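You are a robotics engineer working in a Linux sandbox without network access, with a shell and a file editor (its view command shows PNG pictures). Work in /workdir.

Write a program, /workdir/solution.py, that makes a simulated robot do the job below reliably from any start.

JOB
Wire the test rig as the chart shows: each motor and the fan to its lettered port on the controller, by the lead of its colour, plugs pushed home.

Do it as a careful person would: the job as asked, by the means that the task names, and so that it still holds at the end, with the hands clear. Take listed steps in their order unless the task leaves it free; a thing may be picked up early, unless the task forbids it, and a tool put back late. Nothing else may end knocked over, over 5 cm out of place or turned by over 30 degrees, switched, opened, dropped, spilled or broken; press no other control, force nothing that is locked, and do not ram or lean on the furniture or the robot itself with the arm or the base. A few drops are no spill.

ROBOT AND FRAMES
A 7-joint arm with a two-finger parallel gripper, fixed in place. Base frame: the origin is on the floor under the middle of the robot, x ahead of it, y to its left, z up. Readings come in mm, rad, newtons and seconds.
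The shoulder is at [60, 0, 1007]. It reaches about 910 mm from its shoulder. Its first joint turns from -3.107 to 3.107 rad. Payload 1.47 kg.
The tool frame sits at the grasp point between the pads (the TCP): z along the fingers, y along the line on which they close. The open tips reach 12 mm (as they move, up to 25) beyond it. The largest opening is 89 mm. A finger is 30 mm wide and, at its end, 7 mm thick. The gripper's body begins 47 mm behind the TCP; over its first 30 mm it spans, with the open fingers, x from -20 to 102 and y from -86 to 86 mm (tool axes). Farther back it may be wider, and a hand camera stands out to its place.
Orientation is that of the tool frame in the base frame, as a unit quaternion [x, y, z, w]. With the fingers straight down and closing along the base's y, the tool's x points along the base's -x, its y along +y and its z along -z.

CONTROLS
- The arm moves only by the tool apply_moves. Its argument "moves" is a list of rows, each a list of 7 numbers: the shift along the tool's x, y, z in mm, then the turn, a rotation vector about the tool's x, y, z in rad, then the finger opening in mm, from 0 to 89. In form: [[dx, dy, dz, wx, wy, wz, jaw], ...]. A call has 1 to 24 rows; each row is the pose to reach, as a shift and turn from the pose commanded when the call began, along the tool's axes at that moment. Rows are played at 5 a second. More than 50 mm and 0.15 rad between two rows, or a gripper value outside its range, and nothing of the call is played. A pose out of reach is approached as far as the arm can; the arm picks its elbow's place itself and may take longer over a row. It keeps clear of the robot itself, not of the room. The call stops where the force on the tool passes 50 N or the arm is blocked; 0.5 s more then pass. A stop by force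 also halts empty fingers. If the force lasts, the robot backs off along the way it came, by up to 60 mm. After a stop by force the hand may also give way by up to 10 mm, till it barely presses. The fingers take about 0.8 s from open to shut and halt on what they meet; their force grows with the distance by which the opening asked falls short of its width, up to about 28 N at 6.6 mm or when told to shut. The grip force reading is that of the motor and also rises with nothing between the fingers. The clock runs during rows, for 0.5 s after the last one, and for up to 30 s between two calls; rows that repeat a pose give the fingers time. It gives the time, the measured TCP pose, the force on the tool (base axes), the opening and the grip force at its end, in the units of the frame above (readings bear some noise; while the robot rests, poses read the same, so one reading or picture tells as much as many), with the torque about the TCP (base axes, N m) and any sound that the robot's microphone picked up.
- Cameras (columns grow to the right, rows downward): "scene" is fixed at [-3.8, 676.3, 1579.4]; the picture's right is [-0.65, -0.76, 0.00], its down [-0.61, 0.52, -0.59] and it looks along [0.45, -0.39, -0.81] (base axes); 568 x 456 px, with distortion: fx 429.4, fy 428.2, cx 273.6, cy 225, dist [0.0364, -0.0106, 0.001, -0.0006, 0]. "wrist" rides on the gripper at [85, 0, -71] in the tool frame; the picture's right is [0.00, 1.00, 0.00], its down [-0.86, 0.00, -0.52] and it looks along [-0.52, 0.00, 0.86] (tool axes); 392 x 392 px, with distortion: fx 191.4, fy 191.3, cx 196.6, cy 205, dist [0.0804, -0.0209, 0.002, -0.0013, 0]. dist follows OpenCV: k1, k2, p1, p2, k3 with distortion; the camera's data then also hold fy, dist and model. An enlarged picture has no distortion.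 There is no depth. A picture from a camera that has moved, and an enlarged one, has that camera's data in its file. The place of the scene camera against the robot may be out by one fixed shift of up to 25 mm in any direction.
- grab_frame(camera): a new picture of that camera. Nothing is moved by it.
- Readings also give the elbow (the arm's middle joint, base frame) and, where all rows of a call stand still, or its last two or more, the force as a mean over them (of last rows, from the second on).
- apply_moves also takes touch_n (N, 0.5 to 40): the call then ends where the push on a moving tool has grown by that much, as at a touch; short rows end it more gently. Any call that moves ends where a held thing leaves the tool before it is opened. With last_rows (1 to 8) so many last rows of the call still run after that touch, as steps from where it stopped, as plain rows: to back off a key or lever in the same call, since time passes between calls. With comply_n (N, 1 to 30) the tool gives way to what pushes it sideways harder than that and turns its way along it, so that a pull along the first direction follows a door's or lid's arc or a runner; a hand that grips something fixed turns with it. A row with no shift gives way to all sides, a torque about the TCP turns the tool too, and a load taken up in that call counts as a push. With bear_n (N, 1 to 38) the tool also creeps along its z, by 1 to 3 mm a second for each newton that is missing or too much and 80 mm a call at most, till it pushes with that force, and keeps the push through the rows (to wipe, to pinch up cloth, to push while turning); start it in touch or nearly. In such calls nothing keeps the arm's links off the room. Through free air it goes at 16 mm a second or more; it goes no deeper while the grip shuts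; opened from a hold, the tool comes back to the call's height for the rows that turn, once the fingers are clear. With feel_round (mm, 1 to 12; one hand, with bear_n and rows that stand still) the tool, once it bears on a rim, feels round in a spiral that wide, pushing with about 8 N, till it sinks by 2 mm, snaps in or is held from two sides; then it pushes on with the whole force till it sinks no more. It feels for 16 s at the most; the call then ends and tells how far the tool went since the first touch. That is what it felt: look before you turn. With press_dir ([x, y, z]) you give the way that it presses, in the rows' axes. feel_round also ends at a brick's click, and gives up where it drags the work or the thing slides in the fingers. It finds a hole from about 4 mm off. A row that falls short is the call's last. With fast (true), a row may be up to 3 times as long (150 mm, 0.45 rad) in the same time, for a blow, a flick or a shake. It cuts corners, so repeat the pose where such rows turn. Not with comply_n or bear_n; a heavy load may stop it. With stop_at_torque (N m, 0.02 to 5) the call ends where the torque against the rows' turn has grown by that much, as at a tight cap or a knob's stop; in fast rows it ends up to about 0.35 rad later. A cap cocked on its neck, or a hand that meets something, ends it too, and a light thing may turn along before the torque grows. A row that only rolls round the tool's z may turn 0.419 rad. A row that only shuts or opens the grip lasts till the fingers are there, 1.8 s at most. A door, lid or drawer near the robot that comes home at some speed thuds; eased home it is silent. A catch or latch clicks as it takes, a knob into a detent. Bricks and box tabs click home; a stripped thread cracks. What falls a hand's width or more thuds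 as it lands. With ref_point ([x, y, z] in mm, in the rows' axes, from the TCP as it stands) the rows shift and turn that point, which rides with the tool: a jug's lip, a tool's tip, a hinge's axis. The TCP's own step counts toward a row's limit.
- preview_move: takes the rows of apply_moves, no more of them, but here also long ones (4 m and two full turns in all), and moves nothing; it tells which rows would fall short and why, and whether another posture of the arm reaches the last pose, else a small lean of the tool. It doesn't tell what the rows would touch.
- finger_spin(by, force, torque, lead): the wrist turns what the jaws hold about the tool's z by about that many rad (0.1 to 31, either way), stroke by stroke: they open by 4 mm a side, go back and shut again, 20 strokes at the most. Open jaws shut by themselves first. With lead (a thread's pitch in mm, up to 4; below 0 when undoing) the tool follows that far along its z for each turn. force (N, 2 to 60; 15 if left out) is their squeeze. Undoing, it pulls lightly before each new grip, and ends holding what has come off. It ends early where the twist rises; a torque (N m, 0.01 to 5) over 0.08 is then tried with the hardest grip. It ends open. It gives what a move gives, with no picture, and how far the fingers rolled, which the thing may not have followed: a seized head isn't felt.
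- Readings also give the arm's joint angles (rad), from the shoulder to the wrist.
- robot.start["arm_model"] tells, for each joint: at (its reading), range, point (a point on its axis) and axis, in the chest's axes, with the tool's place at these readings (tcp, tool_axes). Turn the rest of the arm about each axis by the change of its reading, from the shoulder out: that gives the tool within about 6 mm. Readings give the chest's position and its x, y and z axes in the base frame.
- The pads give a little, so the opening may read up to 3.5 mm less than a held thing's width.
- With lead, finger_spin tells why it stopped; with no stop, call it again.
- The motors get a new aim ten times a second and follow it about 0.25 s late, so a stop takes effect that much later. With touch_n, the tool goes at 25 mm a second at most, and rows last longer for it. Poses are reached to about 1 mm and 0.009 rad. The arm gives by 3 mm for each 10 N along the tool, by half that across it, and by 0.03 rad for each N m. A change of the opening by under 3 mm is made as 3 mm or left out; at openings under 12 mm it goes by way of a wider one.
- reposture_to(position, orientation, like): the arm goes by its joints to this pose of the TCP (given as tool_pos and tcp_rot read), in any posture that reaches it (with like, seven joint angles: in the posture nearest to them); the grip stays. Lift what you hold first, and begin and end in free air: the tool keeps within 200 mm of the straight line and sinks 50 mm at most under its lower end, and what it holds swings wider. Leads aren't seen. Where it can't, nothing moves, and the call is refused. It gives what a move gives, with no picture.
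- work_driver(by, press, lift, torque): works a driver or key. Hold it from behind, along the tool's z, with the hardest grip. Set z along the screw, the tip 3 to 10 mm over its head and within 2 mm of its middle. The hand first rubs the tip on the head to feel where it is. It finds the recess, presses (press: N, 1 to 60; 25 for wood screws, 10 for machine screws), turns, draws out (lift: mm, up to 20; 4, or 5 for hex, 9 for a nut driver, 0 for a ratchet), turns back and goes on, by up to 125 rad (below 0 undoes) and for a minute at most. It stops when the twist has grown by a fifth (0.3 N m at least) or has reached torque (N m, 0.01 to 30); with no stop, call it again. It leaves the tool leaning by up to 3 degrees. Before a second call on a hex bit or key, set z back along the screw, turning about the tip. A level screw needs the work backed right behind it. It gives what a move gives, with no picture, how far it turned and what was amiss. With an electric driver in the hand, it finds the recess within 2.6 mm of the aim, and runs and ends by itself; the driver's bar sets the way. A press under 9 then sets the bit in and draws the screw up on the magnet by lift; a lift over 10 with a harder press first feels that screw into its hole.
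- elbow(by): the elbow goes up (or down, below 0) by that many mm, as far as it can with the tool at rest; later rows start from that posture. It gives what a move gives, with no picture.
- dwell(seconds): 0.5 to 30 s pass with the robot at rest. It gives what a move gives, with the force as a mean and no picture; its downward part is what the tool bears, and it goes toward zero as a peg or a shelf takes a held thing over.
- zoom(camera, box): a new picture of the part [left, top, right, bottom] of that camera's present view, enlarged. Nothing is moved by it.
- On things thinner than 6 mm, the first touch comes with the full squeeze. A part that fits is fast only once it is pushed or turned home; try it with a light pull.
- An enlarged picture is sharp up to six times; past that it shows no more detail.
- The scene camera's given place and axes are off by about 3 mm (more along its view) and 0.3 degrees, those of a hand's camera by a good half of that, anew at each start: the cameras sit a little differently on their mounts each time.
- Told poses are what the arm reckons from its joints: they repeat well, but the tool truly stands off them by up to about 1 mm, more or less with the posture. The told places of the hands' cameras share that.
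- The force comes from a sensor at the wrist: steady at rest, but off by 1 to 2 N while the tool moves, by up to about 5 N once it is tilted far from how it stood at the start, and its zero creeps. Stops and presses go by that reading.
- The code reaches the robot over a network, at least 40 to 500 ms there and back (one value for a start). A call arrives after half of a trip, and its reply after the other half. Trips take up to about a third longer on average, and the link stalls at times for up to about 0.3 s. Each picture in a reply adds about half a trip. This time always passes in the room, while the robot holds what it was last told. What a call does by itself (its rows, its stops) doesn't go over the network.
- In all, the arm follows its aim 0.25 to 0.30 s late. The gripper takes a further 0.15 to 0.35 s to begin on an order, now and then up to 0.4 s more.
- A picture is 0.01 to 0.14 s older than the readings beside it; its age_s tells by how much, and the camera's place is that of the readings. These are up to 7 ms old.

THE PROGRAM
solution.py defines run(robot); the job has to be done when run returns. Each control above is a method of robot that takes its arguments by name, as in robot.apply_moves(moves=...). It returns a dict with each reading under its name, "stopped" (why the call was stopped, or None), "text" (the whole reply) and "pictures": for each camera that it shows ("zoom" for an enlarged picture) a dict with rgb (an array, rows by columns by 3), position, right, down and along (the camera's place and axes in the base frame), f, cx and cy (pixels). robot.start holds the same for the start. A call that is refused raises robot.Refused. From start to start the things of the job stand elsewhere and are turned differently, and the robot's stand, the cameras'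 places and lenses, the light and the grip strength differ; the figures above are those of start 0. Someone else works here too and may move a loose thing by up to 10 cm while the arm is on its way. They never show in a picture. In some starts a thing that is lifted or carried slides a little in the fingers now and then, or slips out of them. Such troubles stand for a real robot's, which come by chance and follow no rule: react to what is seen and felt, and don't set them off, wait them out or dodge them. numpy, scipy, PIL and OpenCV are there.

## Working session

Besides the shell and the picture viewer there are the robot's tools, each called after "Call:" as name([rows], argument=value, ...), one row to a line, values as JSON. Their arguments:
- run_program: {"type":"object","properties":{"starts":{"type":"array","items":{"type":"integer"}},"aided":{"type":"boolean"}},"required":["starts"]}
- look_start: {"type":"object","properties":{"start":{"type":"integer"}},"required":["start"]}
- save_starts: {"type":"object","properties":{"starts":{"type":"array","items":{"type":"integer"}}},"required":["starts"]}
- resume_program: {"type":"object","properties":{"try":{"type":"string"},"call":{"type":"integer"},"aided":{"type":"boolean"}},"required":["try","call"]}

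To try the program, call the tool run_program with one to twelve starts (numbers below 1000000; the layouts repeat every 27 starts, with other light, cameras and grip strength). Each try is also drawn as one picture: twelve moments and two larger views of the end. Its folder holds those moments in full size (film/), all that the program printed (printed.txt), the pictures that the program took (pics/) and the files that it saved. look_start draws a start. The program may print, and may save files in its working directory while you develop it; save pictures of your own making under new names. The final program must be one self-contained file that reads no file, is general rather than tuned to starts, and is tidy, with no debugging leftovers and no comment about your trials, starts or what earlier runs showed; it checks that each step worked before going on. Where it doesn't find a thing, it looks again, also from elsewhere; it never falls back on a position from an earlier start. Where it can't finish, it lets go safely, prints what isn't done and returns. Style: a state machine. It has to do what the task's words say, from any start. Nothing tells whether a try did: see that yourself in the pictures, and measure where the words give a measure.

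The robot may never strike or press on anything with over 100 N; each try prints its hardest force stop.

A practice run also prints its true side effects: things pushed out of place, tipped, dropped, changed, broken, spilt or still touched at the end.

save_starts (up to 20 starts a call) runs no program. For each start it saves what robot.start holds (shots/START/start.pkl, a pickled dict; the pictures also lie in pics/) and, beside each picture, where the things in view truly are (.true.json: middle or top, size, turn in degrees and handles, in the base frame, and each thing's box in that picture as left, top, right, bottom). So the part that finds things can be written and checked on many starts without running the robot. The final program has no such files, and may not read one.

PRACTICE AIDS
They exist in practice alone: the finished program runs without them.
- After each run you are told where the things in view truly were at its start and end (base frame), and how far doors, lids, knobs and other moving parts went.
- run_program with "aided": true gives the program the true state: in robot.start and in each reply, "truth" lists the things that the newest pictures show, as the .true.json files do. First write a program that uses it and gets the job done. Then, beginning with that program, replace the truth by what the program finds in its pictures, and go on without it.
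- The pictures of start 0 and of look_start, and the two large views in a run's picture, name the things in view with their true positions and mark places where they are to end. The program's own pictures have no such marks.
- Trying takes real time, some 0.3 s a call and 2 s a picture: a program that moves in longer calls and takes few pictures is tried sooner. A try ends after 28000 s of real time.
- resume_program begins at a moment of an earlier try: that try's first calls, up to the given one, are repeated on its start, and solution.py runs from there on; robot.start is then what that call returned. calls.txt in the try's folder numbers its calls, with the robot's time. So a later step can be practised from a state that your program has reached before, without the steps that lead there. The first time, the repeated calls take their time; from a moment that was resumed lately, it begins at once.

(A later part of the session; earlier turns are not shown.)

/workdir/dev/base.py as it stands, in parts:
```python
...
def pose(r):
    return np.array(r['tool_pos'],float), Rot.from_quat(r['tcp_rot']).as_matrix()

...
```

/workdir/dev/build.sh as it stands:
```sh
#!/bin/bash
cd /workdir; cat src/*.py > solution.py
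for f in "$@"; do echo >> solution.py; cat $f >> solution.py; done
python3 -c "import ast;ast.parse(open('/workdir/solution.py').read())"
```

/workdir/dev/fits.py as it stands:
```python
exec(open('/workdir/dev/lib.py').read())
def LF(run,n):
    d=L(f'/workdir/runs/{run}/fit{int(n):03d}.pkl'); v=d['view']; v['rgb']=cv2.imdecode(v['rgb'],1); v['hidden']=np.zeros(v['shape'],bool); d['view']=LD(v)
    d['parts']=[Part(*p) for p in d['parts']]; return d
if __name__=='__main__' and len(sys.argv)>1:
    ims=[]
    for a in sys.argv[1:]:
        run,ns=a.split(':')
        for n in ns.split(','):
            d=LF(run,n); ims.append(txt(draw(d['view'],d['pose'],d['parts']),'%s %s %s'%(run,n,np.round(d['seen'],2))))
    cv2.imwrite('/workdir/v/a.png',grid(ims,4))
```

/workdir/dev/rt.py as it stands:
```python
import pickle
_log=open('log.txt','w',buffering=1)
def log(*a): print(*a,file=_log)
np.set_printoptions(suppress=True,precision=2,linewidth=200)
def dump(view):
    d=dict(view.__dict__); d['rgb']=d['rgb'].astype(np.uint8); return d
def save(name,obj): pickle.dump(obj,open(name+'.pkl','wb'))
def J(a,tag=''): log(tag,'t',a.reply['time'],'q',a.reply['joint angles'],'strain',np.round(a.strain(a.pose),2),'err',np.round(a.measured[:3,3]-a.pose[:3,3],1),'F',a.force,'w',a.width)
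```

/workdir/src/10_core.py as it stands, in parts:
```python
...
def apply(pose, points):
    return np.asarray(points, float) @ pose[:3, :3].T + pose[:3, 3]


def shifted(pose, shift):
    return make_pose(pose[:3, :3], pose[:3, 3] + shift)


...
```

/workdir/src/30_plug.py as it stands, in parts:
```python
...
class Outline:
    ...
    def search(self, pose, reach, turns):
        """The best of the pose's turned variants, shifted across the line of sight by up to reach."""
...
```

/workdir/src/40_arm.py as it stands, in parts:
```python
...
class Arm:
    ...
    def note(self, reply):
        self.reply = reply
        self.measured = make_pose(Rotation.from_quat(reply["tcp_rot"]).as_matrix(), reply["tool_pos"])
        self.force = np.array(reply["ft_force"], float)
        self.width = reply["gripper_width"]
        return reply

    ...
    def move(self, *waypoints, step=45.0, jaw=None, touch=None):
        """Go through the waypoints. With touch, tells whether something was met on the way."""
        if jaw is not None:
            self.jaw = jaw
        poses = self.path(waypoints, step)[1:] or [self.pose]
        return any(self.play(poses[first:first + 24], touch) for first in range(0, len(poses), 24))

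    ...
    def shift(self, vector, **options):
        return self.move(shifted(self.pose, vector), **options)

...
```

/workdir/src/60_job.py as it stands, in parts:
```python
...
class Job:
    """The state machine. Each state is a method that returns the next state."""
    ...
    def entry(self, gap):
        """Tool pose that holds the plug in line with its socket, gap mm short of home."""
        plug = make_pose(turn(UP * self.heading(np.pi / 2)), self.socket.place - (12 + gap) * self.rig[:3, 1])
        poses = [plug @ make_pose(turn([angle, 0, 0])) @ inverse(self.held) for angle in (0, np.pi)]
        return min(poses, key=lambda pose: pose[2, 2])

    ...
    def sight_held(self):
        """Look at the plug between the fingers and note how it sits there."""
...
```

View /workdir/v/a.png

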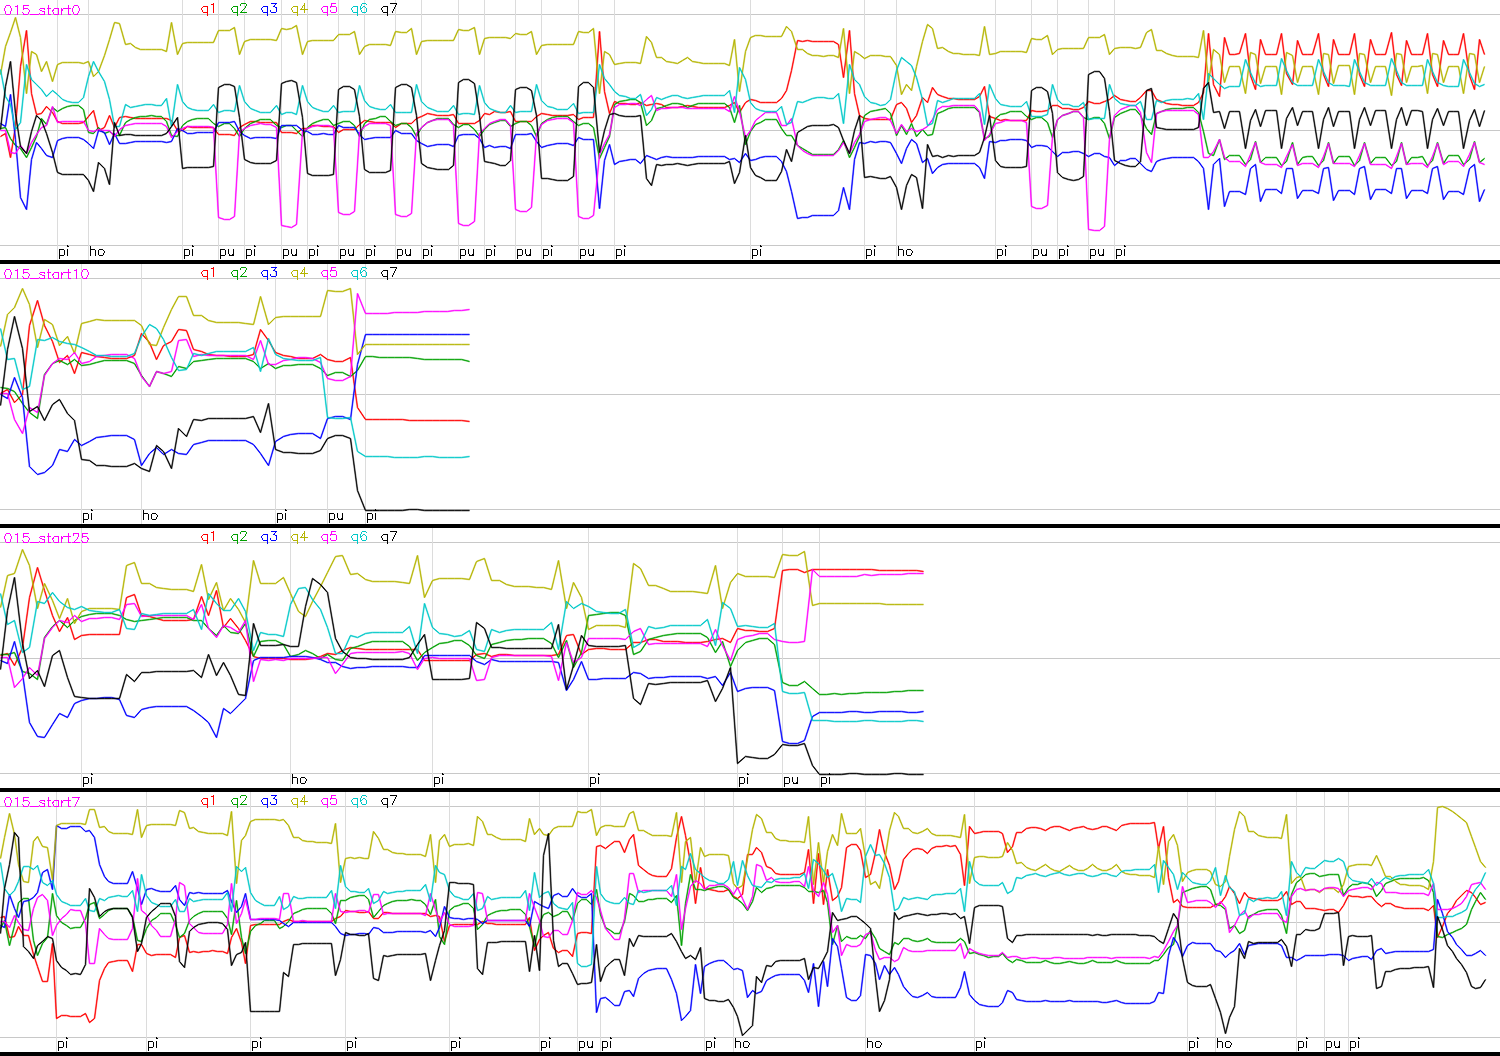

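```bash
cd /workdir; grep -v "look 0.[3-6]" runs/015_start0/log.txt | sed -n 5,62p | cut -c1-150
```

```text
20 SURVEY 
35 CHOOSE 
   plan01 green ['(-370.0 -8.0 6.0 h174 u0 r0)', '(-14.0 -38.0 6.0 h-6 u0 r0)'] take (-370.0 -8.0 6.0 h174 u0 r0) cost 0.0 firm to -189 RELAY
35 PICK green
   fit000 look 0.87 (-370.3 -9.2 4.6 h175 u1 r-1) moved [ 0.2  1.2 -1.4] intool [  7.4  -0.2 111.9] pitch 1.2 roll 0.6
   fit001 look 0.24 (-371.5 -5.9 8.0 h170 u-16 r85) moved [ 1.7 -1.   1.9] intool [  9.1   2.9 108.5] pitch 17.4 roll -71.8
   fit002 look 0.93 (-370.0 -9.3 4.7 h175 u1 r0) moved [-0.3  0.1  0.1] intool [ 7.5  0.4 56.7] pitch 2.0 roll -0.5
   fit003 look 0.99 (-370.2 -9.4 4.9 h175 u1 r-0) moved [0.2 0.1 0.2] intool [ 8.2 -0.6 21.2] pitch 1.8 roll 0.2
   width 18.0 tool (-361.0 -9.7 25.7 h175 u3 r180)
   fit004 held 0.97 (-368.0 -9.1 62.8 h175 u0 r0) moved [-0.  -0.1 -0. ] intool [ 8.2  0.1 21.2] pitch 2.0 roll -0.2
50 HOIST green
58 LAY green
   spot (-320.0 -130.0 6.0 h180 u0 r0)
70 INSERT green
   fit005 held 0.99 (-80.0 -49.0 39.3 h91 u0 r-0) moved [ 0.1  0.  -0. ] intool [ 8.3  0.1 21.3] pitch 1.9 roll -0.1
   PUSH HIT True green socket [-79.8  -0.1  39.2] aim [0. 0. 0.] err [ 0.2  0.1 -0.1] F [ -0. -11.   5.] [(11, 4.8), (14, 4.2), (11, -0.1)]
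82 RELEASE green
   fit006 seat 1.00 (-80.0 -11.7 39.0 h90 u-0 r-0) moved [ 0.5  0.2 -0.1] intool [93.  -0.3 95.8] pitch 22.1 roll -0.1
87 CHOOSE green
   plan02 green ['(-322.0 -124.0 6.0 h174 u0 r0)'] take (-322.0 -124.0 6.0 h174 u0 r0) cost 0.0 firm to -189 
90 PICK green
   fit008 look 0.97 (-321.6 -124.7 7.7 h171 u0 r91) moved [-0.4 -1.3 -0.6] intool [  7.2  -0.9 107.6] pitch 2.0 roll -87.9
   fit009 look 0.98 (-321.4 -124.6 7.4 h171 u-0 r91) moved [-0.2 -0.3  0.2] intool [ 7.4  0.8 53.1] pitch 2.1 roll -87.7
   fit010 look 0.99 (-321.7 -124.6 7.7 h171 u0 r90) moved [ 0.3  0.2 -0.1] intool [ 9.1  0.1 18.2] pitch 1.4 roll -88.5
   width 11.9 tool (-312.2 -126.2 25.5 h171 u2 r-180)
   fit011 held 0.93 (-321.4 -124.4 67.9 h171 u1 r91) moved [ 0.2 -0.7  0.3] intool [ 9.3  0.3 18.8] pitch 1.2 roll -88.7
103 INSERT green
103 PUT_DOWN green
111 CHOOSE green
   plan03 green ['(-280.0 -124.0 6.0 h156 u0 r0)'] take (-280.0 -124.0 6.0 h156 u0 r0) cost 0.1 firm to -189 
115 PICK green
   fit013 look 0.89 (-280.5 -123.3 7.3 h158 u-0 r89) moved [ 0.7 -1.7  0.4] intool [  8.8   1.2 108.4] pitch 1.8 roll -87.9
   fit014 look 0.95 (-280.3 -123.8 7.2 h157 u-0 r90) moved [-0.3 -0.1 -0.4] intool [ 6.2  0.1 54. ] pitch 2.6 roll -87.4
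   fit015 look 0.92 (-280.4 -123.6 7.8 h158 u1 r90) moved [0.1 0.6 0.2] intool [ 9.1 -0.3 19.1] pitch 1.3 roll -88.7
   width 11.9 tool (-271.2 -127.0 26.6 h158 u2 r180)
   fit016 held 0.93 (-279.7 -123.3 66.5 h157 u0 r90) moved [-0.2  0.2  0.3] intool [ 8.9  0.3 19. ] pitch 0.9 roll -89.1
128 INSERT green
128 PUT_DOWN green
136 CHOOSE green
   plan04 green ['(-342.0 -158.0 6.0 h-174 u0 r0)'] take (-342.0 -158.0 6.0 h-174 u0 r0) cost 0.0 firm to -189 
140 PICK green
   fit018 look 0.90 (-341.1 -158.7 7.8 h-174 u0 r90) moved [-0.8 -1.2 -0.7] intool [  6.4   0.3 108.3] pitch 1.7 roll -88.3
   fit019 look 1.00 (-340.8 -158.6 7.7 h-174 u-0 r90) moved [-0.3 -0.1  0. ] intool [ 7.8  0.6 53.2] pitch 2.3 roll -87.7
   fit020 look 1.00 (-341.2 -158.9 7.7 h-174 u0 r89) moved [ 0.5 -0.  -0.2] intool [ 8.  -0.6 18.1] pitch 1.5 roll -88.4
   width 11.9 tool (-332.7 -157.5 25.5 h-175 u2 r-180)
   fit021 held 0.97 (-338.9 -157.9 66.2 h-174 u0 r90) moved [ 0.5 -0.2  0.3] intool [ 8.5  0.3 18.3] pitch 1.9 roll -88.1
153 INSERT green
153 PUT_DOWN green
161 CHOOSE green
   plan05 green ['(-328.0 -110.0 6.0 h174 u0 r0)'] take (-328.0 -110.0 6.0 h174 u0 r0) cost 0.0 firm to -189 
165 PICK green
   fit023 look 0.91 (-327.7 -110.5 7.5 h175 u0 r90) moved [-0.3 -1.5 -0.4] intool [  8.6   0.  108.2] pitch 1.4 roll -88.6
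   fit024 look 1.00 (-327.4 -110.7 7.3 h175 u-0 r90) moved [-0.3 -0.2 -0.2] intool [ 6.8 -0.1 54.1] pitch 2.5 roll -87.5
   fit025 look 0.99 (-327.6 -110.6 7.7 h175 u0 r90) moved [0.2 0.4 0.2] intool [ 8.6  0.1 18. ] pitch 1.4 roll -88.6
   width 11.9 tool (-318.5 -111.5 25.5 h175 u2 r180)
   fit026 held 0.98 (-326.1 -110.5 66.1 h176 u1 r90) moved [-0.2  0.   0.3] intool [ 8.3  0.3 18. ] pitch 0.9 roll -89.1
178 INSERT green
178 PUT_DOWN green
```

```bash
cd /workdir; cat > dev/brief.sh <<'E'
#!/bin/bash
# compact log: states on one line per round
for r in "$@"; do echo "== $r"; python3 - "$r" <<'P'
import sys,re
out='';
for l in open(f'/workdir/runs/{sys.argv[1]}/log.txt'):
    l=l.rstrip(); w=l.split()
    if not w: continue
    if re.match(r'\d+ [A-Z_]+',l):
        if w[1]=='CHOOSE': out+='\n'+w[0]
        elif w[1] not in('PICK','RELEASE','INSERT','LAY'): out+=' '+w[1]
    elif w[0].startswith('plan'):
        m=re.search(r'take \((\S+) (\S+) \S+ (h\S+).*cost (.*)',l)
        out+=' %s %s n%d '%(w[0][4:],w[1],l.split(']')[0].count('('))+('(%d %d %s) %s'%(float(m[1]),float(m[2]),m[3],m[4].strip()) if m else '')
    elif w[0]=='PUSH': out+=' '+w[1]+('' if w[1]=='HIT' and w[2]=='True' else ' '+l[l.index('aim'):])
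    elif w[0]=='width' and not 17<float(w[1])<18.7: out+=' w'+w[1]
    elif w[0]=='spot': out+=' spot(%s %s)'%(w[1][1:-2],w[2][:-2])
    elif w[0] in('SETBACK','!!','FORCE','unwind'): out+=' <'+' '.join(w[(w[0]=='SETBACK'):])[:130]+'>'
    elif w[0].startswith('fit') and w[1] in('held','seat') and float(w[2])<.8: out+=' [%s %s %s]'%tuple(w[:3])
print(out.strip())
P
done
E
chmod +x dev/brief.sh; dev/brief.sh 015_start7 014_start2 015_start10
```

```text
== 015_start7
FIND_RIG CALIBRATE READ_RIG SURVEY
45 01 green n2 (-370 -122 h180) 0.0 firm to -187 HIT
81 02 green n1 (0 -104 h48) 1.1 firm to -79 HIT [fit011 seat 0.78]
115 03 blue n2 (-26 -164 h-168) 0.3 firm to 79 HIT
161 04 blue n1 (312 -100 h42) 0.8 firm to 190 HIT
197 05 red n2 (164 -56 h-6) 0.0 firm to 39 HIT
243 06 red n1 (-288 -42 h174) 1.5 firm to -271 w11.9 PUT_DOWN
279 07 red n1 (-358 -102 h-168) 0.0 firm to -271 HIT
320 08 yellow n2 (-240 108 h180) 0.0 firm to -39 RELAY HOIST spot(360 -110) HIT
397 09 yellow n0  UNPLUG <!! 427.1 None ['heard: pop']> HOIST spot(360 -110) MISS aim [0. 0. 0.] err [  0.6 -15.    0.2] F [ 0.  0. -0.] [(19, 8.1), (0, 15.0)] HIT
481 10 yellow n1 (324 -144 h36) 0.0 firm to 274 MISS aim [0. 0. 0.] err [  0.2 -15.   -0.1] F [ 0.  0. -0.] [(16, 6.7), (20, 6.5), (0, 15.0)] MISS aim [0. 0. 2.] err [  0.8 -14.9   1.9] F [ 0.  1. -0.] [(14, 6.3), (20, 6.1), (-1, 14.9)] MISS aim [ 0.  0. -2.] err [  0.3 -14.8  -2. ] F [ 0.  0. -0.] [(14, 8.1), (19, 8.0), (0, 14.8)] MISS aim [2. 0. 0.] err [  2.5 -15.    0.2] F [ 0.  0. -1.] [(18, 7.3), (22, 7.2), (0, 15.0)] HIT
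550 11 white n2 (-294 186 h174) 0.0 firm to 0 RELAY HOIST spot(430 -110) HIT
624 12 white n1 (422 -142 h24) 0.0 firm to 363 PUT_DOWN
648 13 white n1 (354 -110 h30) 0.0 firm to 363 HIT
686 14 white n1  CHECK [fit088 seat 0.79] FINISH
== 014_start2
FIND_RIG CALIBRATE READ_RIG SURVEY
39 01 blue n2 (396 -72 h-0) 1.1 firm to 189 HIT
73 02 blue n1 (20 -36 h108) 1.4 firm to 79 <Setback('the plug is not where it was')> RECOVER LET_GO
91 03 blue n1 (22 -36 h102) 4.5 firm to 79 <Setback('the plug is not where it was')> RECOVER LET_GO
104 04 blue n1 (22 -36 h102) 8.0 firm to 79 <Setback('the plug is not where it was')> RECOVER LET_GO
118 05 blue n1  UNPLUG <!! 131.2 None ['heard: pop']> HOIST spot(-20 -80) HIT
173 06 blue n1 (-16 -74 h168) 1.0 firm to 79 HIT
205 07 green n2 (-436 -128 h180) 0.0 firm to -189 HIT
243 08 green n1 (-12 -96 h24) 1.1 firm to -79 w12.1 [fit041 held 0.00] <Setback('the plug does not show between the fingers')> RECOVER PUT_DOWN
268 09 green n1 (-272 -112 h96) 0.0 firm to -79 HIT
300 10 red n2 (286 -96 h6) 3.7 firm to 39 HIT
342 11 red n1 (-190 -162 h-174) 0.0 firm to -274 HIT
384 12 yellow n2 (-270 122 h180) 0.0 firm to -39 RELAY HOIST spot(360 -110) MISS aim [0. 0. 0.] err [  0.9 -14.8  -0.1] F [1. 0. 0.] [(18, 6.9), (21, 6.7), (0, 14.8)] HIT
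465 13 yellow n1 (354 -184 h12) 3.0 firm to 274 w18.7 MISS aim [0. 0. 0.] err [  1.3 -15.1   0.3] F [0. 0. 0.] [(12, 7.1), (18, 6.9), (22, 6.2), (0, 15.1)] HIT
511 14 white n2 (-238 158 h180) 0.0 firm to 0 RELAY HOIST spot(430 -110) HIT
580 15 white n1 (440 -120 h12) 0.0 firm to 364 HIT
613 16 white n1  CHECK FINISH
== 015_start10
FIND_RIG CALIBRATE READ_RIG SURVEY
45 01 green n2 (-392 -124 h-168) 0.0 firm to -189 RELAY HOIST spot(-320 -110) HIT
114 02 green n1 (-312 -96 h168) 0.0 firm to -189 w12.0 PUT_DOWN
146 03 green n1 (-272 -112 h162) 0.0 firm to -189 <!! 155.0 None ['out of reach, approached as far as the arm can: row 8 (row 8: joint 6, 7 at its end (1 is at the shoulder); short > <Setback('a pose was out of reach')> RECOVER LET_GO <!! 157.4 None ['out of reach, approached as far as the arm can: row 1 (row 1: joint 6, 7 at its end (1 is at the shoulder); short > <Setback('a pose was out of reach')> RECOVER LET_GO <!! 159.9 None ['out of reach, approached as far as the arm can: row 1 (row 1: joint 6, 7 at its end (1 is at the shoulder); short > <Setback('a pose was out of reach')> RECOVER LET_GO <!! 162.3 None ['out of reach, approached as far as the arm can: row 1 (row 1: joint 6, 7 at its end (1 is at the shoulder); short > <Setback('a pose was out of reach')> RECOVER LET_GO <!! 164.9 None ['out of reach, approached as far as the arm can: row 1 (row 1: joint 6, 7 at its end (1 is at the shoulder); short > <Setback('a pose was out of reach')> RECOVER LET_GO <!! 167.4 None ['out of reach, approached as far as the arm can: row 1 (row 1: joint 6, 7 at its end (1 is at the shoulder); short > <Setback('a pose was out of reach')> RECOVER LET_GO <!! 169.8 None ['out of reach, approached as far as the arm can: row 1 (row 1: joint 6, 7 at its end (1 is at the shoulder); short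 > <Setback('a pose was out of reach')> RECOVER LET_GO <!! 172.2 None ['out of reach, approached as far as the arm can: row 1 (row 1: joint 6, 7 at its end (1 is at the shoulder); short > <Setback('a pose was out of reach')>
```

```bash
cd /workdir; awk '/^320 CHOOSE/,/^550 CHOOSE/' runs/015_start7/log.txt | grep -v "look" | cut -c1-175; grep -A8 "^7[0-9] PICK\|^8[0-9] PICK" runs/014_start2/log.txt | cut -c1-150 | head; python3 - <<'E'
import cv2,numpy as np
a=cv2.imread('/workdir/runs/015_start7/plan09.jpg'); print(a.shape)
b=cv2.imread('/workdir/runs/014_start2/plan02.jpg')
cv2.imwrite('/workdir/v/b.png',np.vstack([a[300:],b[300:]]))
E
```

```text
320 CHOOSE red
   plan08 yellow ['(-240.0 108.0 6.0 h180 u0 r0)', '(270.0 106.0 6.0 h0 u0 r0)'] take (-240.0 108.0 6.0 h180 u0 r0) cost 0.0 firm to -39 RELAY
342 PICK yellow
   width 18.2 tool (-232.3 107.9 24.5 h179 u2 r180)
   fit046 held 0.99 (-243.2 108.1 64.7 h179 u-0 r0) moved [ 0.3  0.2 -0.2] intool [ 9.6 -0.2 20.6] pitch 2.7 roll -0.2
356 HOIST yellow
365 LAY yellow
   spot (360.0 -110.0 6.0 h0 u0 r0)
377 INSERT yellow
   socket [-40.04  -0.72  44.  ] 0.70
   socket [-37.98  -0.72  43.79] 0.71
   fit047 held 0.96 (-40.2 -47.2 38.6 h91 u6 r-0) moved [-0.1  0.1 -0.3] intool [ 9.6 -0.4 20.9] pitch -2.8 roll -0.3
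   PUSH HIT True yellow socket [-39.   2.  39.] aim [0. 0. 0.] err [0.4 1.  0.3] F [-1. -9.  4.] [(14, 6.2), (14, 3.2), (9, -1.0)]
391 RELEASE yellow
   fit048 seat 0.90 (-39.2 -9.7 38.8 h90 u-0 r0) moved [ 0.3  0.2 -0.1] intool [92.7 -1.7 93.7] pitch 21.9 roll -0.1
397 CHOOSE yellow
   plan09 yellow []
415 UNPLUG yellow
   fit049 seat 0.95 (-39.9 -8.9 39.1 h90 u-0 r-0) moved [1.1 0.9 0.2] intool [94.4 -1.8 93.9] pitch 22.0 roll -0.0
   width 18.2 tool (-39.9 -19.7 58.6 h90 u6 r-180)
   !! 427.1 None ['heard: pop']
   fit050 held 1.00 (-39.8 -45.8 39.2 h90 u-0 r-0) moved [ 0.5  0.3 -0.2] intool [ 9.4 -0.3 20.7] pitch 5.8 roll 0.1
427 HOIST yellow
436 LAY yellow
   spot (360.0 -110.0 6.0 h0 u0 r0)
454 INSERT yellow
   fit051 held 1.00 (-40.3 -46.1 38.0 h90 u0 r-0) moved [0.1 0.  0. ] intool [ 9.5 -0.3 20.7] pitch 5.9 roll 0.0
   PUSH MISS False yellow socket [-40.2   3.3  38. ] aim [0. 0. 0.] err [  0.6 -15.    0.2] F [ 0.  0. -0.] [(19, 8.1), (0, 15.0)]
   fit052 held 1.00 (-40.5 -46.4 38.8 h90 u3 r0) moved [-0.3  0.1  0.3] intool [ 9.2 -0.3 20.3] pitch 3.0 roll -0.0
   PUSH HIT True yellow socket [-40.2   3.3  38. ] aim [0. 0. 2.] err [1.1 0.4 1.6] F [ -0. -13.   6.] [(12, 4.3), (15, 3.5), (13, -0.4)]
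475 RELEASE yellow
   fit053 seat 1.00 (-40.1 -8.5 38.1 h90 u-0 r0) moved [ 0.2 -0.1  0.1] intool [91.2 -1.5 92.3] pitch 22.1 roll 0.1
481 CHOOSE yellow
   plan10 yellow ['(324.0 -144.0 6.0 h36 u0 r0)'] take (324.0 -144.0 6.0 h36 u0 r0) cost 0.0 firm to 274 
485 PICK yellow
   width 18.2 tool (317.8 -148.6 26.9 h37 u2 r-180)
   fit057 held 0.97 (323.0 -142.1 63.5 h36 u1 r-0) moved [-0.1  0.3  0.1] intool [ 8.5 -0.3 21.3] pitch 1.6 roll 0.2
500 INSERT yellow
   fit058 held 0.97 (274.9 -44.8 39.5 h90 u3 r0) moved [ 0.1  0.1 -0.1] intool [ 8.6 -0.3 21.4] pitch -1.4 roll 0.0
   PUSH MISS False yellow socket [275.4   4.4  39.6] aim [0. 0. 0.] err [  0.2 -15.   -0.1] F [ 0.  0. -0.] [(16, 6.7), (20, 6.5), (0, 15.0)]
   fit059 held 0.97 (275.2 -44.6 39.9 h90 u1 r-0) moved [-0.1 -0.  -0. ] intool [ 8.5 -0.3 21.4] pitch -1.7 roll 0.2
   PUSH MISS False yellow socket [275.4   4.4  39.6] aim [0. 0. 2.] err [  0.8 -14.9   1.9] F [ 0.  1. -0.] [(14, 6.3), (20, 6.1), (-1, 14.9)]
   fit060 held 0.97 (275.7 -44.6 39.7 h90 u-0 r-0) moved [-0. -0. -0.] intool [ 8.5 -0.3 21.4] pitch -1.5 roll 0.5
   PUSH MISS False yellow socket [275.4   4.4  39.6] aim [ 0.  0. -2.] err [  0.3 -14.8  -2. ] F [ 0.  0. -0.] [(14, 8.1), (19, 8.0), (0, 14.8)]
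   fit061 held 0.97 (275.0 -44.4 39.3 h90 u0 r0) moved [-0.  0.  0.] intool [ 8.5 -0.3 21.4] pitch -1.6 roll 0.1
   PUSH MISS False yellow socket [275.4   4.4  39.6] aim [2. 0. 0.] err [  2.5 -15.    0.2] F [ 0.  0. -1.] [(18, 7.3), (22, 7.2), (0, 15.0)]
   fit062 held 0.98 (275.6 -44.8 39.6 h90 u4 r-0) moved [ 0.1 -0.  -0.2] intool [ 8.6 -0.3 21.6] pitch -5.9 roll 0.4
   PUSH HIT True yellow socket [275.4   4.4  39.6] aim [-2. -0.  0.] err [0.6 1.  1.1] F [ -3. -14.   5.] [(9, 4.5), (13, 3.8), (16, 2.8), (14, -1.0)]
544 RELEASE yellow
   fit063 seat 0.91 (275.4 -7.3 39.2 h90 u-0 r0) moved [ 0.2  0.  -0.4] intool [92.1 -2.1 93.7] pitch 22.0 roll -0.3
550 CHOOSE yellow
80 PICK blue
   fit006 look 0.99 (22.7 -35.3 4.9 h104 u-0 r-0) moved [-0.1 -2.8 -1.1] intool [ -6.7   4.1 113.5] pitch 12.4 roll 1.3
   fit007 look 0.95 (22.9 -35.5 5.2 h104 u-0 r-0) moved [-0.3 -0.2  0.3] intool [ 5.2  0.  60.1] pitch 11.8 roll 0.6
   fit008 look 0.45 (23.5 -35.1 5.0 h104 u-8 r-1) moved [ 0.2 -0.7 -0.2] intool [ 8.3 -0.1 24.7] pitch 20.3 roll 1.3
   fit009 look 0.36 (19.8 -33.4 7.4 h105 u-14 r96) moved [ 2.8 -0.8 -2.6] intool [11.4 -3.3 22.8] pitch 26.5 roll -62.9
   SETBACK Setback('the plug is not where it was') 
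88 RECOVER blue
88 LET_GO blue
91 CHOOSE blue
(640, 1240, 3)
```

View /workdir/v/b.png

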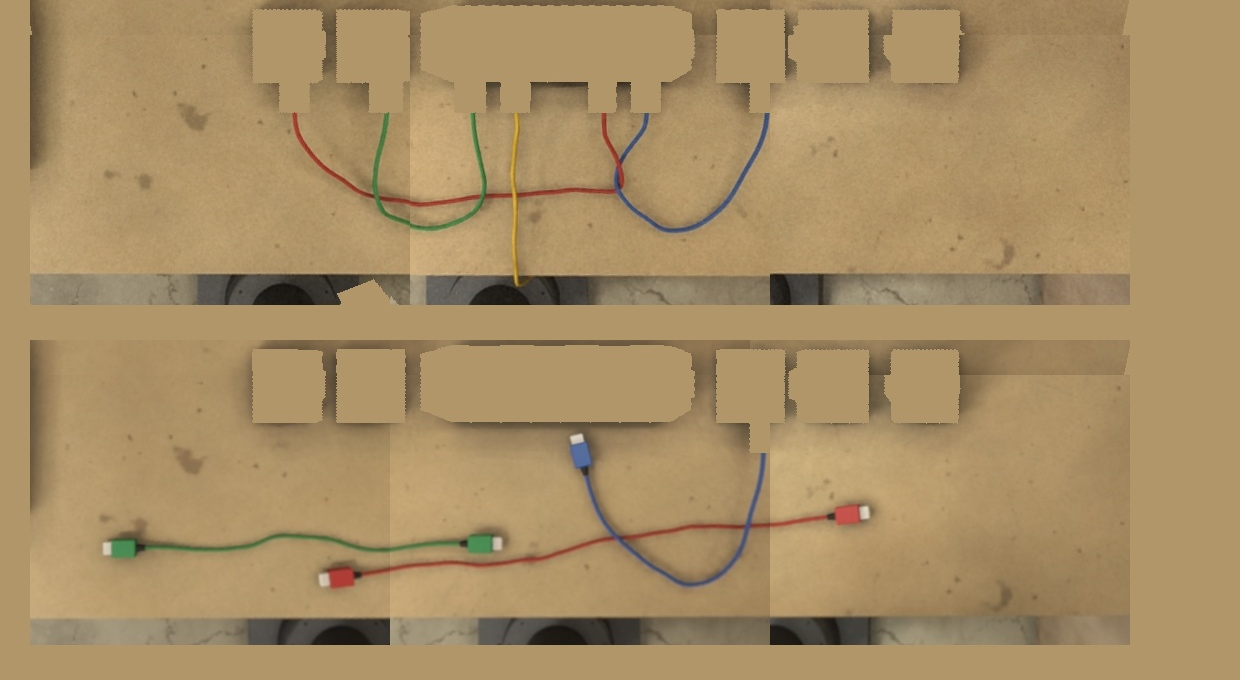

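```bash
cd /workdir; python3 dev/fits.py 015_start7:47,51,58,62 014_start2:8,41 015_start7:11,88
```

```text
(no output)
```

View /workdir/v/a.png

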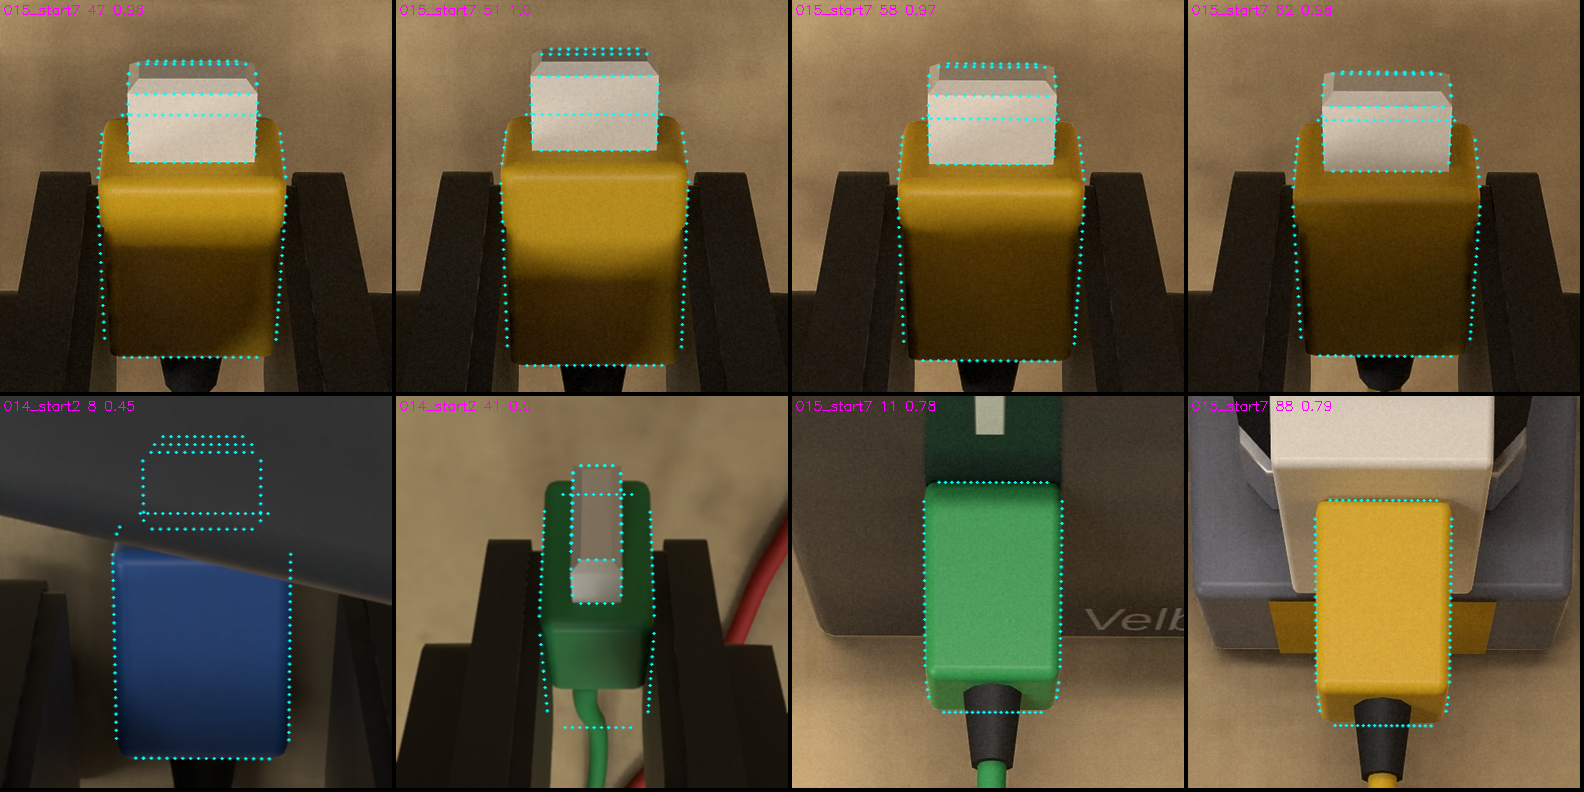

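```bash
cd /workdir; cat > dev/x_push.py <<'E'
class Done(BaseException): pass
_plain=Job.push
def _trial(self,offset):
    arm,into=self.arm,self.rig[:3,1]
    def nose(p): return self.rig[:3,:3].T@apply(p@self.held,[21,0,0])
    for method in ('plain','feel','comply'):
        for r,u in ((0,0),(1,0),(-1,0),(0,1),(0,-1),(1.7,0),(-1.7,0),(0,1.7),(0,-1.7),(2,2),(-2,-2)):
            if method!='plain' and abs(r)+abs(u)==1: continue
            off=self.rig[:3,:3]@[r,0,u]
            arm.move(self.entry(37),step=6); self.sight_held()
            tgt=shifted(self.entry(12),off)
            arm.move(tgt,step=15)
            e1=nose(arm.measured)-nose(tgt)
            arm.pose=arm.measured; arm.move(tgt)
            e2=nose(arm.measured)-nose(tgt); idle=arm.force; t0=arm.reply['time']; arm.pose=arm.measured
            p=[]
            if method=='feel':
                arm.note(self.robot.apply_moves(moves=[[0,0,0,0,0,0,0]]*10,bear_n=24,feel_round=3.5,press_dir=(arm.pose[:3,:3].T@into).tolist()))
                arm.pose=arm.measured
                p=[l[:230] for l in arm.reply['text'].split('\n') if not any(l.startswith(k) for k in ('time','tool_pos','tcp_rot','ft_force','moment','gripper','joint','elbow','chest'))]
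            else:
                for gap in (0,-2.5,-5,-7.5):
                    if method=='plain': arm.move(shifted(self.entry(gap),off),step=3)
                    else:
                        d=arm.pose[:3,:3].T@into*(12 if gap==0 else 2.5); n=4 if gap==0 else 1
                        arm.note(self.robot.apply_moves(moves=[[*(d*(i+1)/n).tolist(),0,0,0,0] for i in range(n)],comply_n=1.5)); arm.pose=arm.measured
                    f=(arm.force-idle)@self.rig[:3,:3]
                    p.append((*np.round(f).astype(int).tolist(),round(float((self.entry(0)-arm.measured)[:3,3]@into),1)))
                    if 'snap' in arm.reply['text'] or -f[1]>24: break
            log('TRIAL',method,(r,u),'e1',np.round(e1,1),'e2',np.round(e2,1),'SNAP' if 'snap' in arm.reply['text'] else 'no','end',np.round(nose(arm.measured)-nose(self.entry(0)),1),'t %.1f'%(arm.reply['time']-t0),p)
            arm.pose=arm.measured
            arm.shift(-14*into,step=3)
    raise Done()
Job.push=_trial
_run=run
def run(robot):
    try: _run(robot)
    except Done: pass
E
dev/build.sh dev/rt.py dev/trace.py dev/x_push.py
```

```text
(no output)
```

Call:
run_program(starts=[7,2])

```text
start 7: the program ran to its end; ended at 323 s after 232 calls; force stops 0; side effects: wi green lead a is still touched; picture: runs/016_start7/film.png
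truly, at the start (base frame, mm): red lead middle [475.0, -91.0, 742.0]; red plug middle [487.0, 165.0, 746.0], turned -3.0 degrees; red plug middle [463.0, -347.0, 746.0], turned 177.0 degrees; green lead middle [402.0, 8.0, 743.0]; green plug middle [395.0, 187.0, 746.0], turned 2.0 degrees; green plug middle [408.0, -170.0, 746.0], turned -178.0 degrees; blue lead middle [388.0, -334.0, 743.0]; blue plug middle [354.0, -158.0, 746.0], turned 11.0 degrees; blue plug middle [423.0, -510.0, 746.0], turned -169.0 degrees; yellow lead middle [625.0, -199.0, 743.0]; yellow plug middle [627.0, 58.0, 746.0], turned 0.0 degrees; yellow plug middle [623.0, -455.0, 746.0], turned 180.0 degrees; white lead middle [693.0, -172.0, 742.0]; white plug middle [703.0, 110.0, 746.0], turned -2.0 degrees; white plug middle [682.0, -453.0, 746.0], turned 178.0 degrees
truly, at the end (base frame, mm): red lead middle [475.0, -91.0, 742.0]; red plug middle [487.0, 165.0, 746.0], turned -3.0 degrees; red plug middle [463.0, -347.0, 746.0], turned 177.0 degrees; green lead middle [379.0, -57.0, 753.0]; green plug middle [497.0, 8.0, 778.0], turned -90.0 degrees; green plug middle [415.0, -184.0, 746.0], turned -128.0 degrees; blue lead middle [388.0, -334.0, 743.0]; blue plug middle [354.0, -158.0, 746.0], turned 11.0 degrees; blue plug middle [423.0, -510.0, 746.0], turned -169.0 degrees; yellow lead middle [625.0, -199.0, 743.0]; yellow plug middle [627.0, 58.0, 746.0], turned 0.0 degrees; yellow plug middle [623.0, -455.0, 746.0], turned 180.0 degrees; white lead middle [693.0, -172.0, 742.0]; white plug middle [703.0, 110.0, 746.0], turned -2.0 degrees; white plug middle [682.0, -453.0, 746.0], turned 178.0 degrees; folded green t-shirt middle [522.0, 440.0, 771.0], turned -89.0 degrees

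start 2: the program ran to its end; ended at 582 s after 439 calls; force stops 0; side effects: wi blue lead a on the floor; picture: runs/016_start2/film.png
truly, at the start (base frame, mm): red lead middle [329.0, 228.0, 742.0]; red plug middle [127.0, 386.0, 746.0], turned 52.0 degrees; red plug middle [530.0, 70.0, 746.0], turned -128.0 degrees; green lead middle [123.0, 435.0, 743.0]; green plug middle [-5.0, 560.0, 746.0], turned 46.0 degrees; green plug middle [251.0, 309.0, 746.0], turned -134.0 degrees; blue lead middle [505.0, 143.0, 743.0]; blue plug middle [388.0, 278.0, 746.0], turned 41.0 degrees; blue plug middle [623.0, 8.0, 746.0], turned -139.0 degrees; yellow lead middle [474.0, 442.0, 743.0]; yellow plug middle [288.0, 619.0, 746.0], turned 46.0 degrees; yellow plug middle [660.0, 265.0, 746.0], turned -134.0 degrees; white lead middle [539.0, 427.0, 742.0]; white plug middle [335.0, 622.0, 746.0], turned 46.0 degrees; white plug middle [743.0, 232.0, 746.0], turned -134.0 degrees
truly, at the end (base frame, mm): red lead middle [325.0, 224.0, 743.0]; red plug middle [127.0, 386.0, 746.0], turned 51.0 degrees; red plug middle [530.0, 70.0, 746.0], turned -128.0 degrees; green lead middle [123.0, 435.0, 743.0]; green plug middle [-5.0, 560.0, 746.0], turned 46.0 degrees; green plug middle [251.0, 309.0, 746.0], turned -134.0 degrees; blue lead middle [47.0, 370.0, 15.0]; blue plug middle [19.0, 206.0, 52.0], turned 159.0 degrees; yellow lead middle [474.0, 442.0, 743.0]; yellow plug middle [288.0, 619.0, 746.0], turned 46.0 degrees; yellow plug middle [660.0, 265.0, 746.0], turned -134.0 degrees; white lead middle [539.0, 427.0, 742.0]; white plug middle [335.0, 622.0, 746.0], turned 46.0 degrees; white plug middle [743.0, 232.0, 746.0], turned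 -134.0 degrees
Not done: the red lead, the green lead, the blue lead, the yellow lead, the white lead
```

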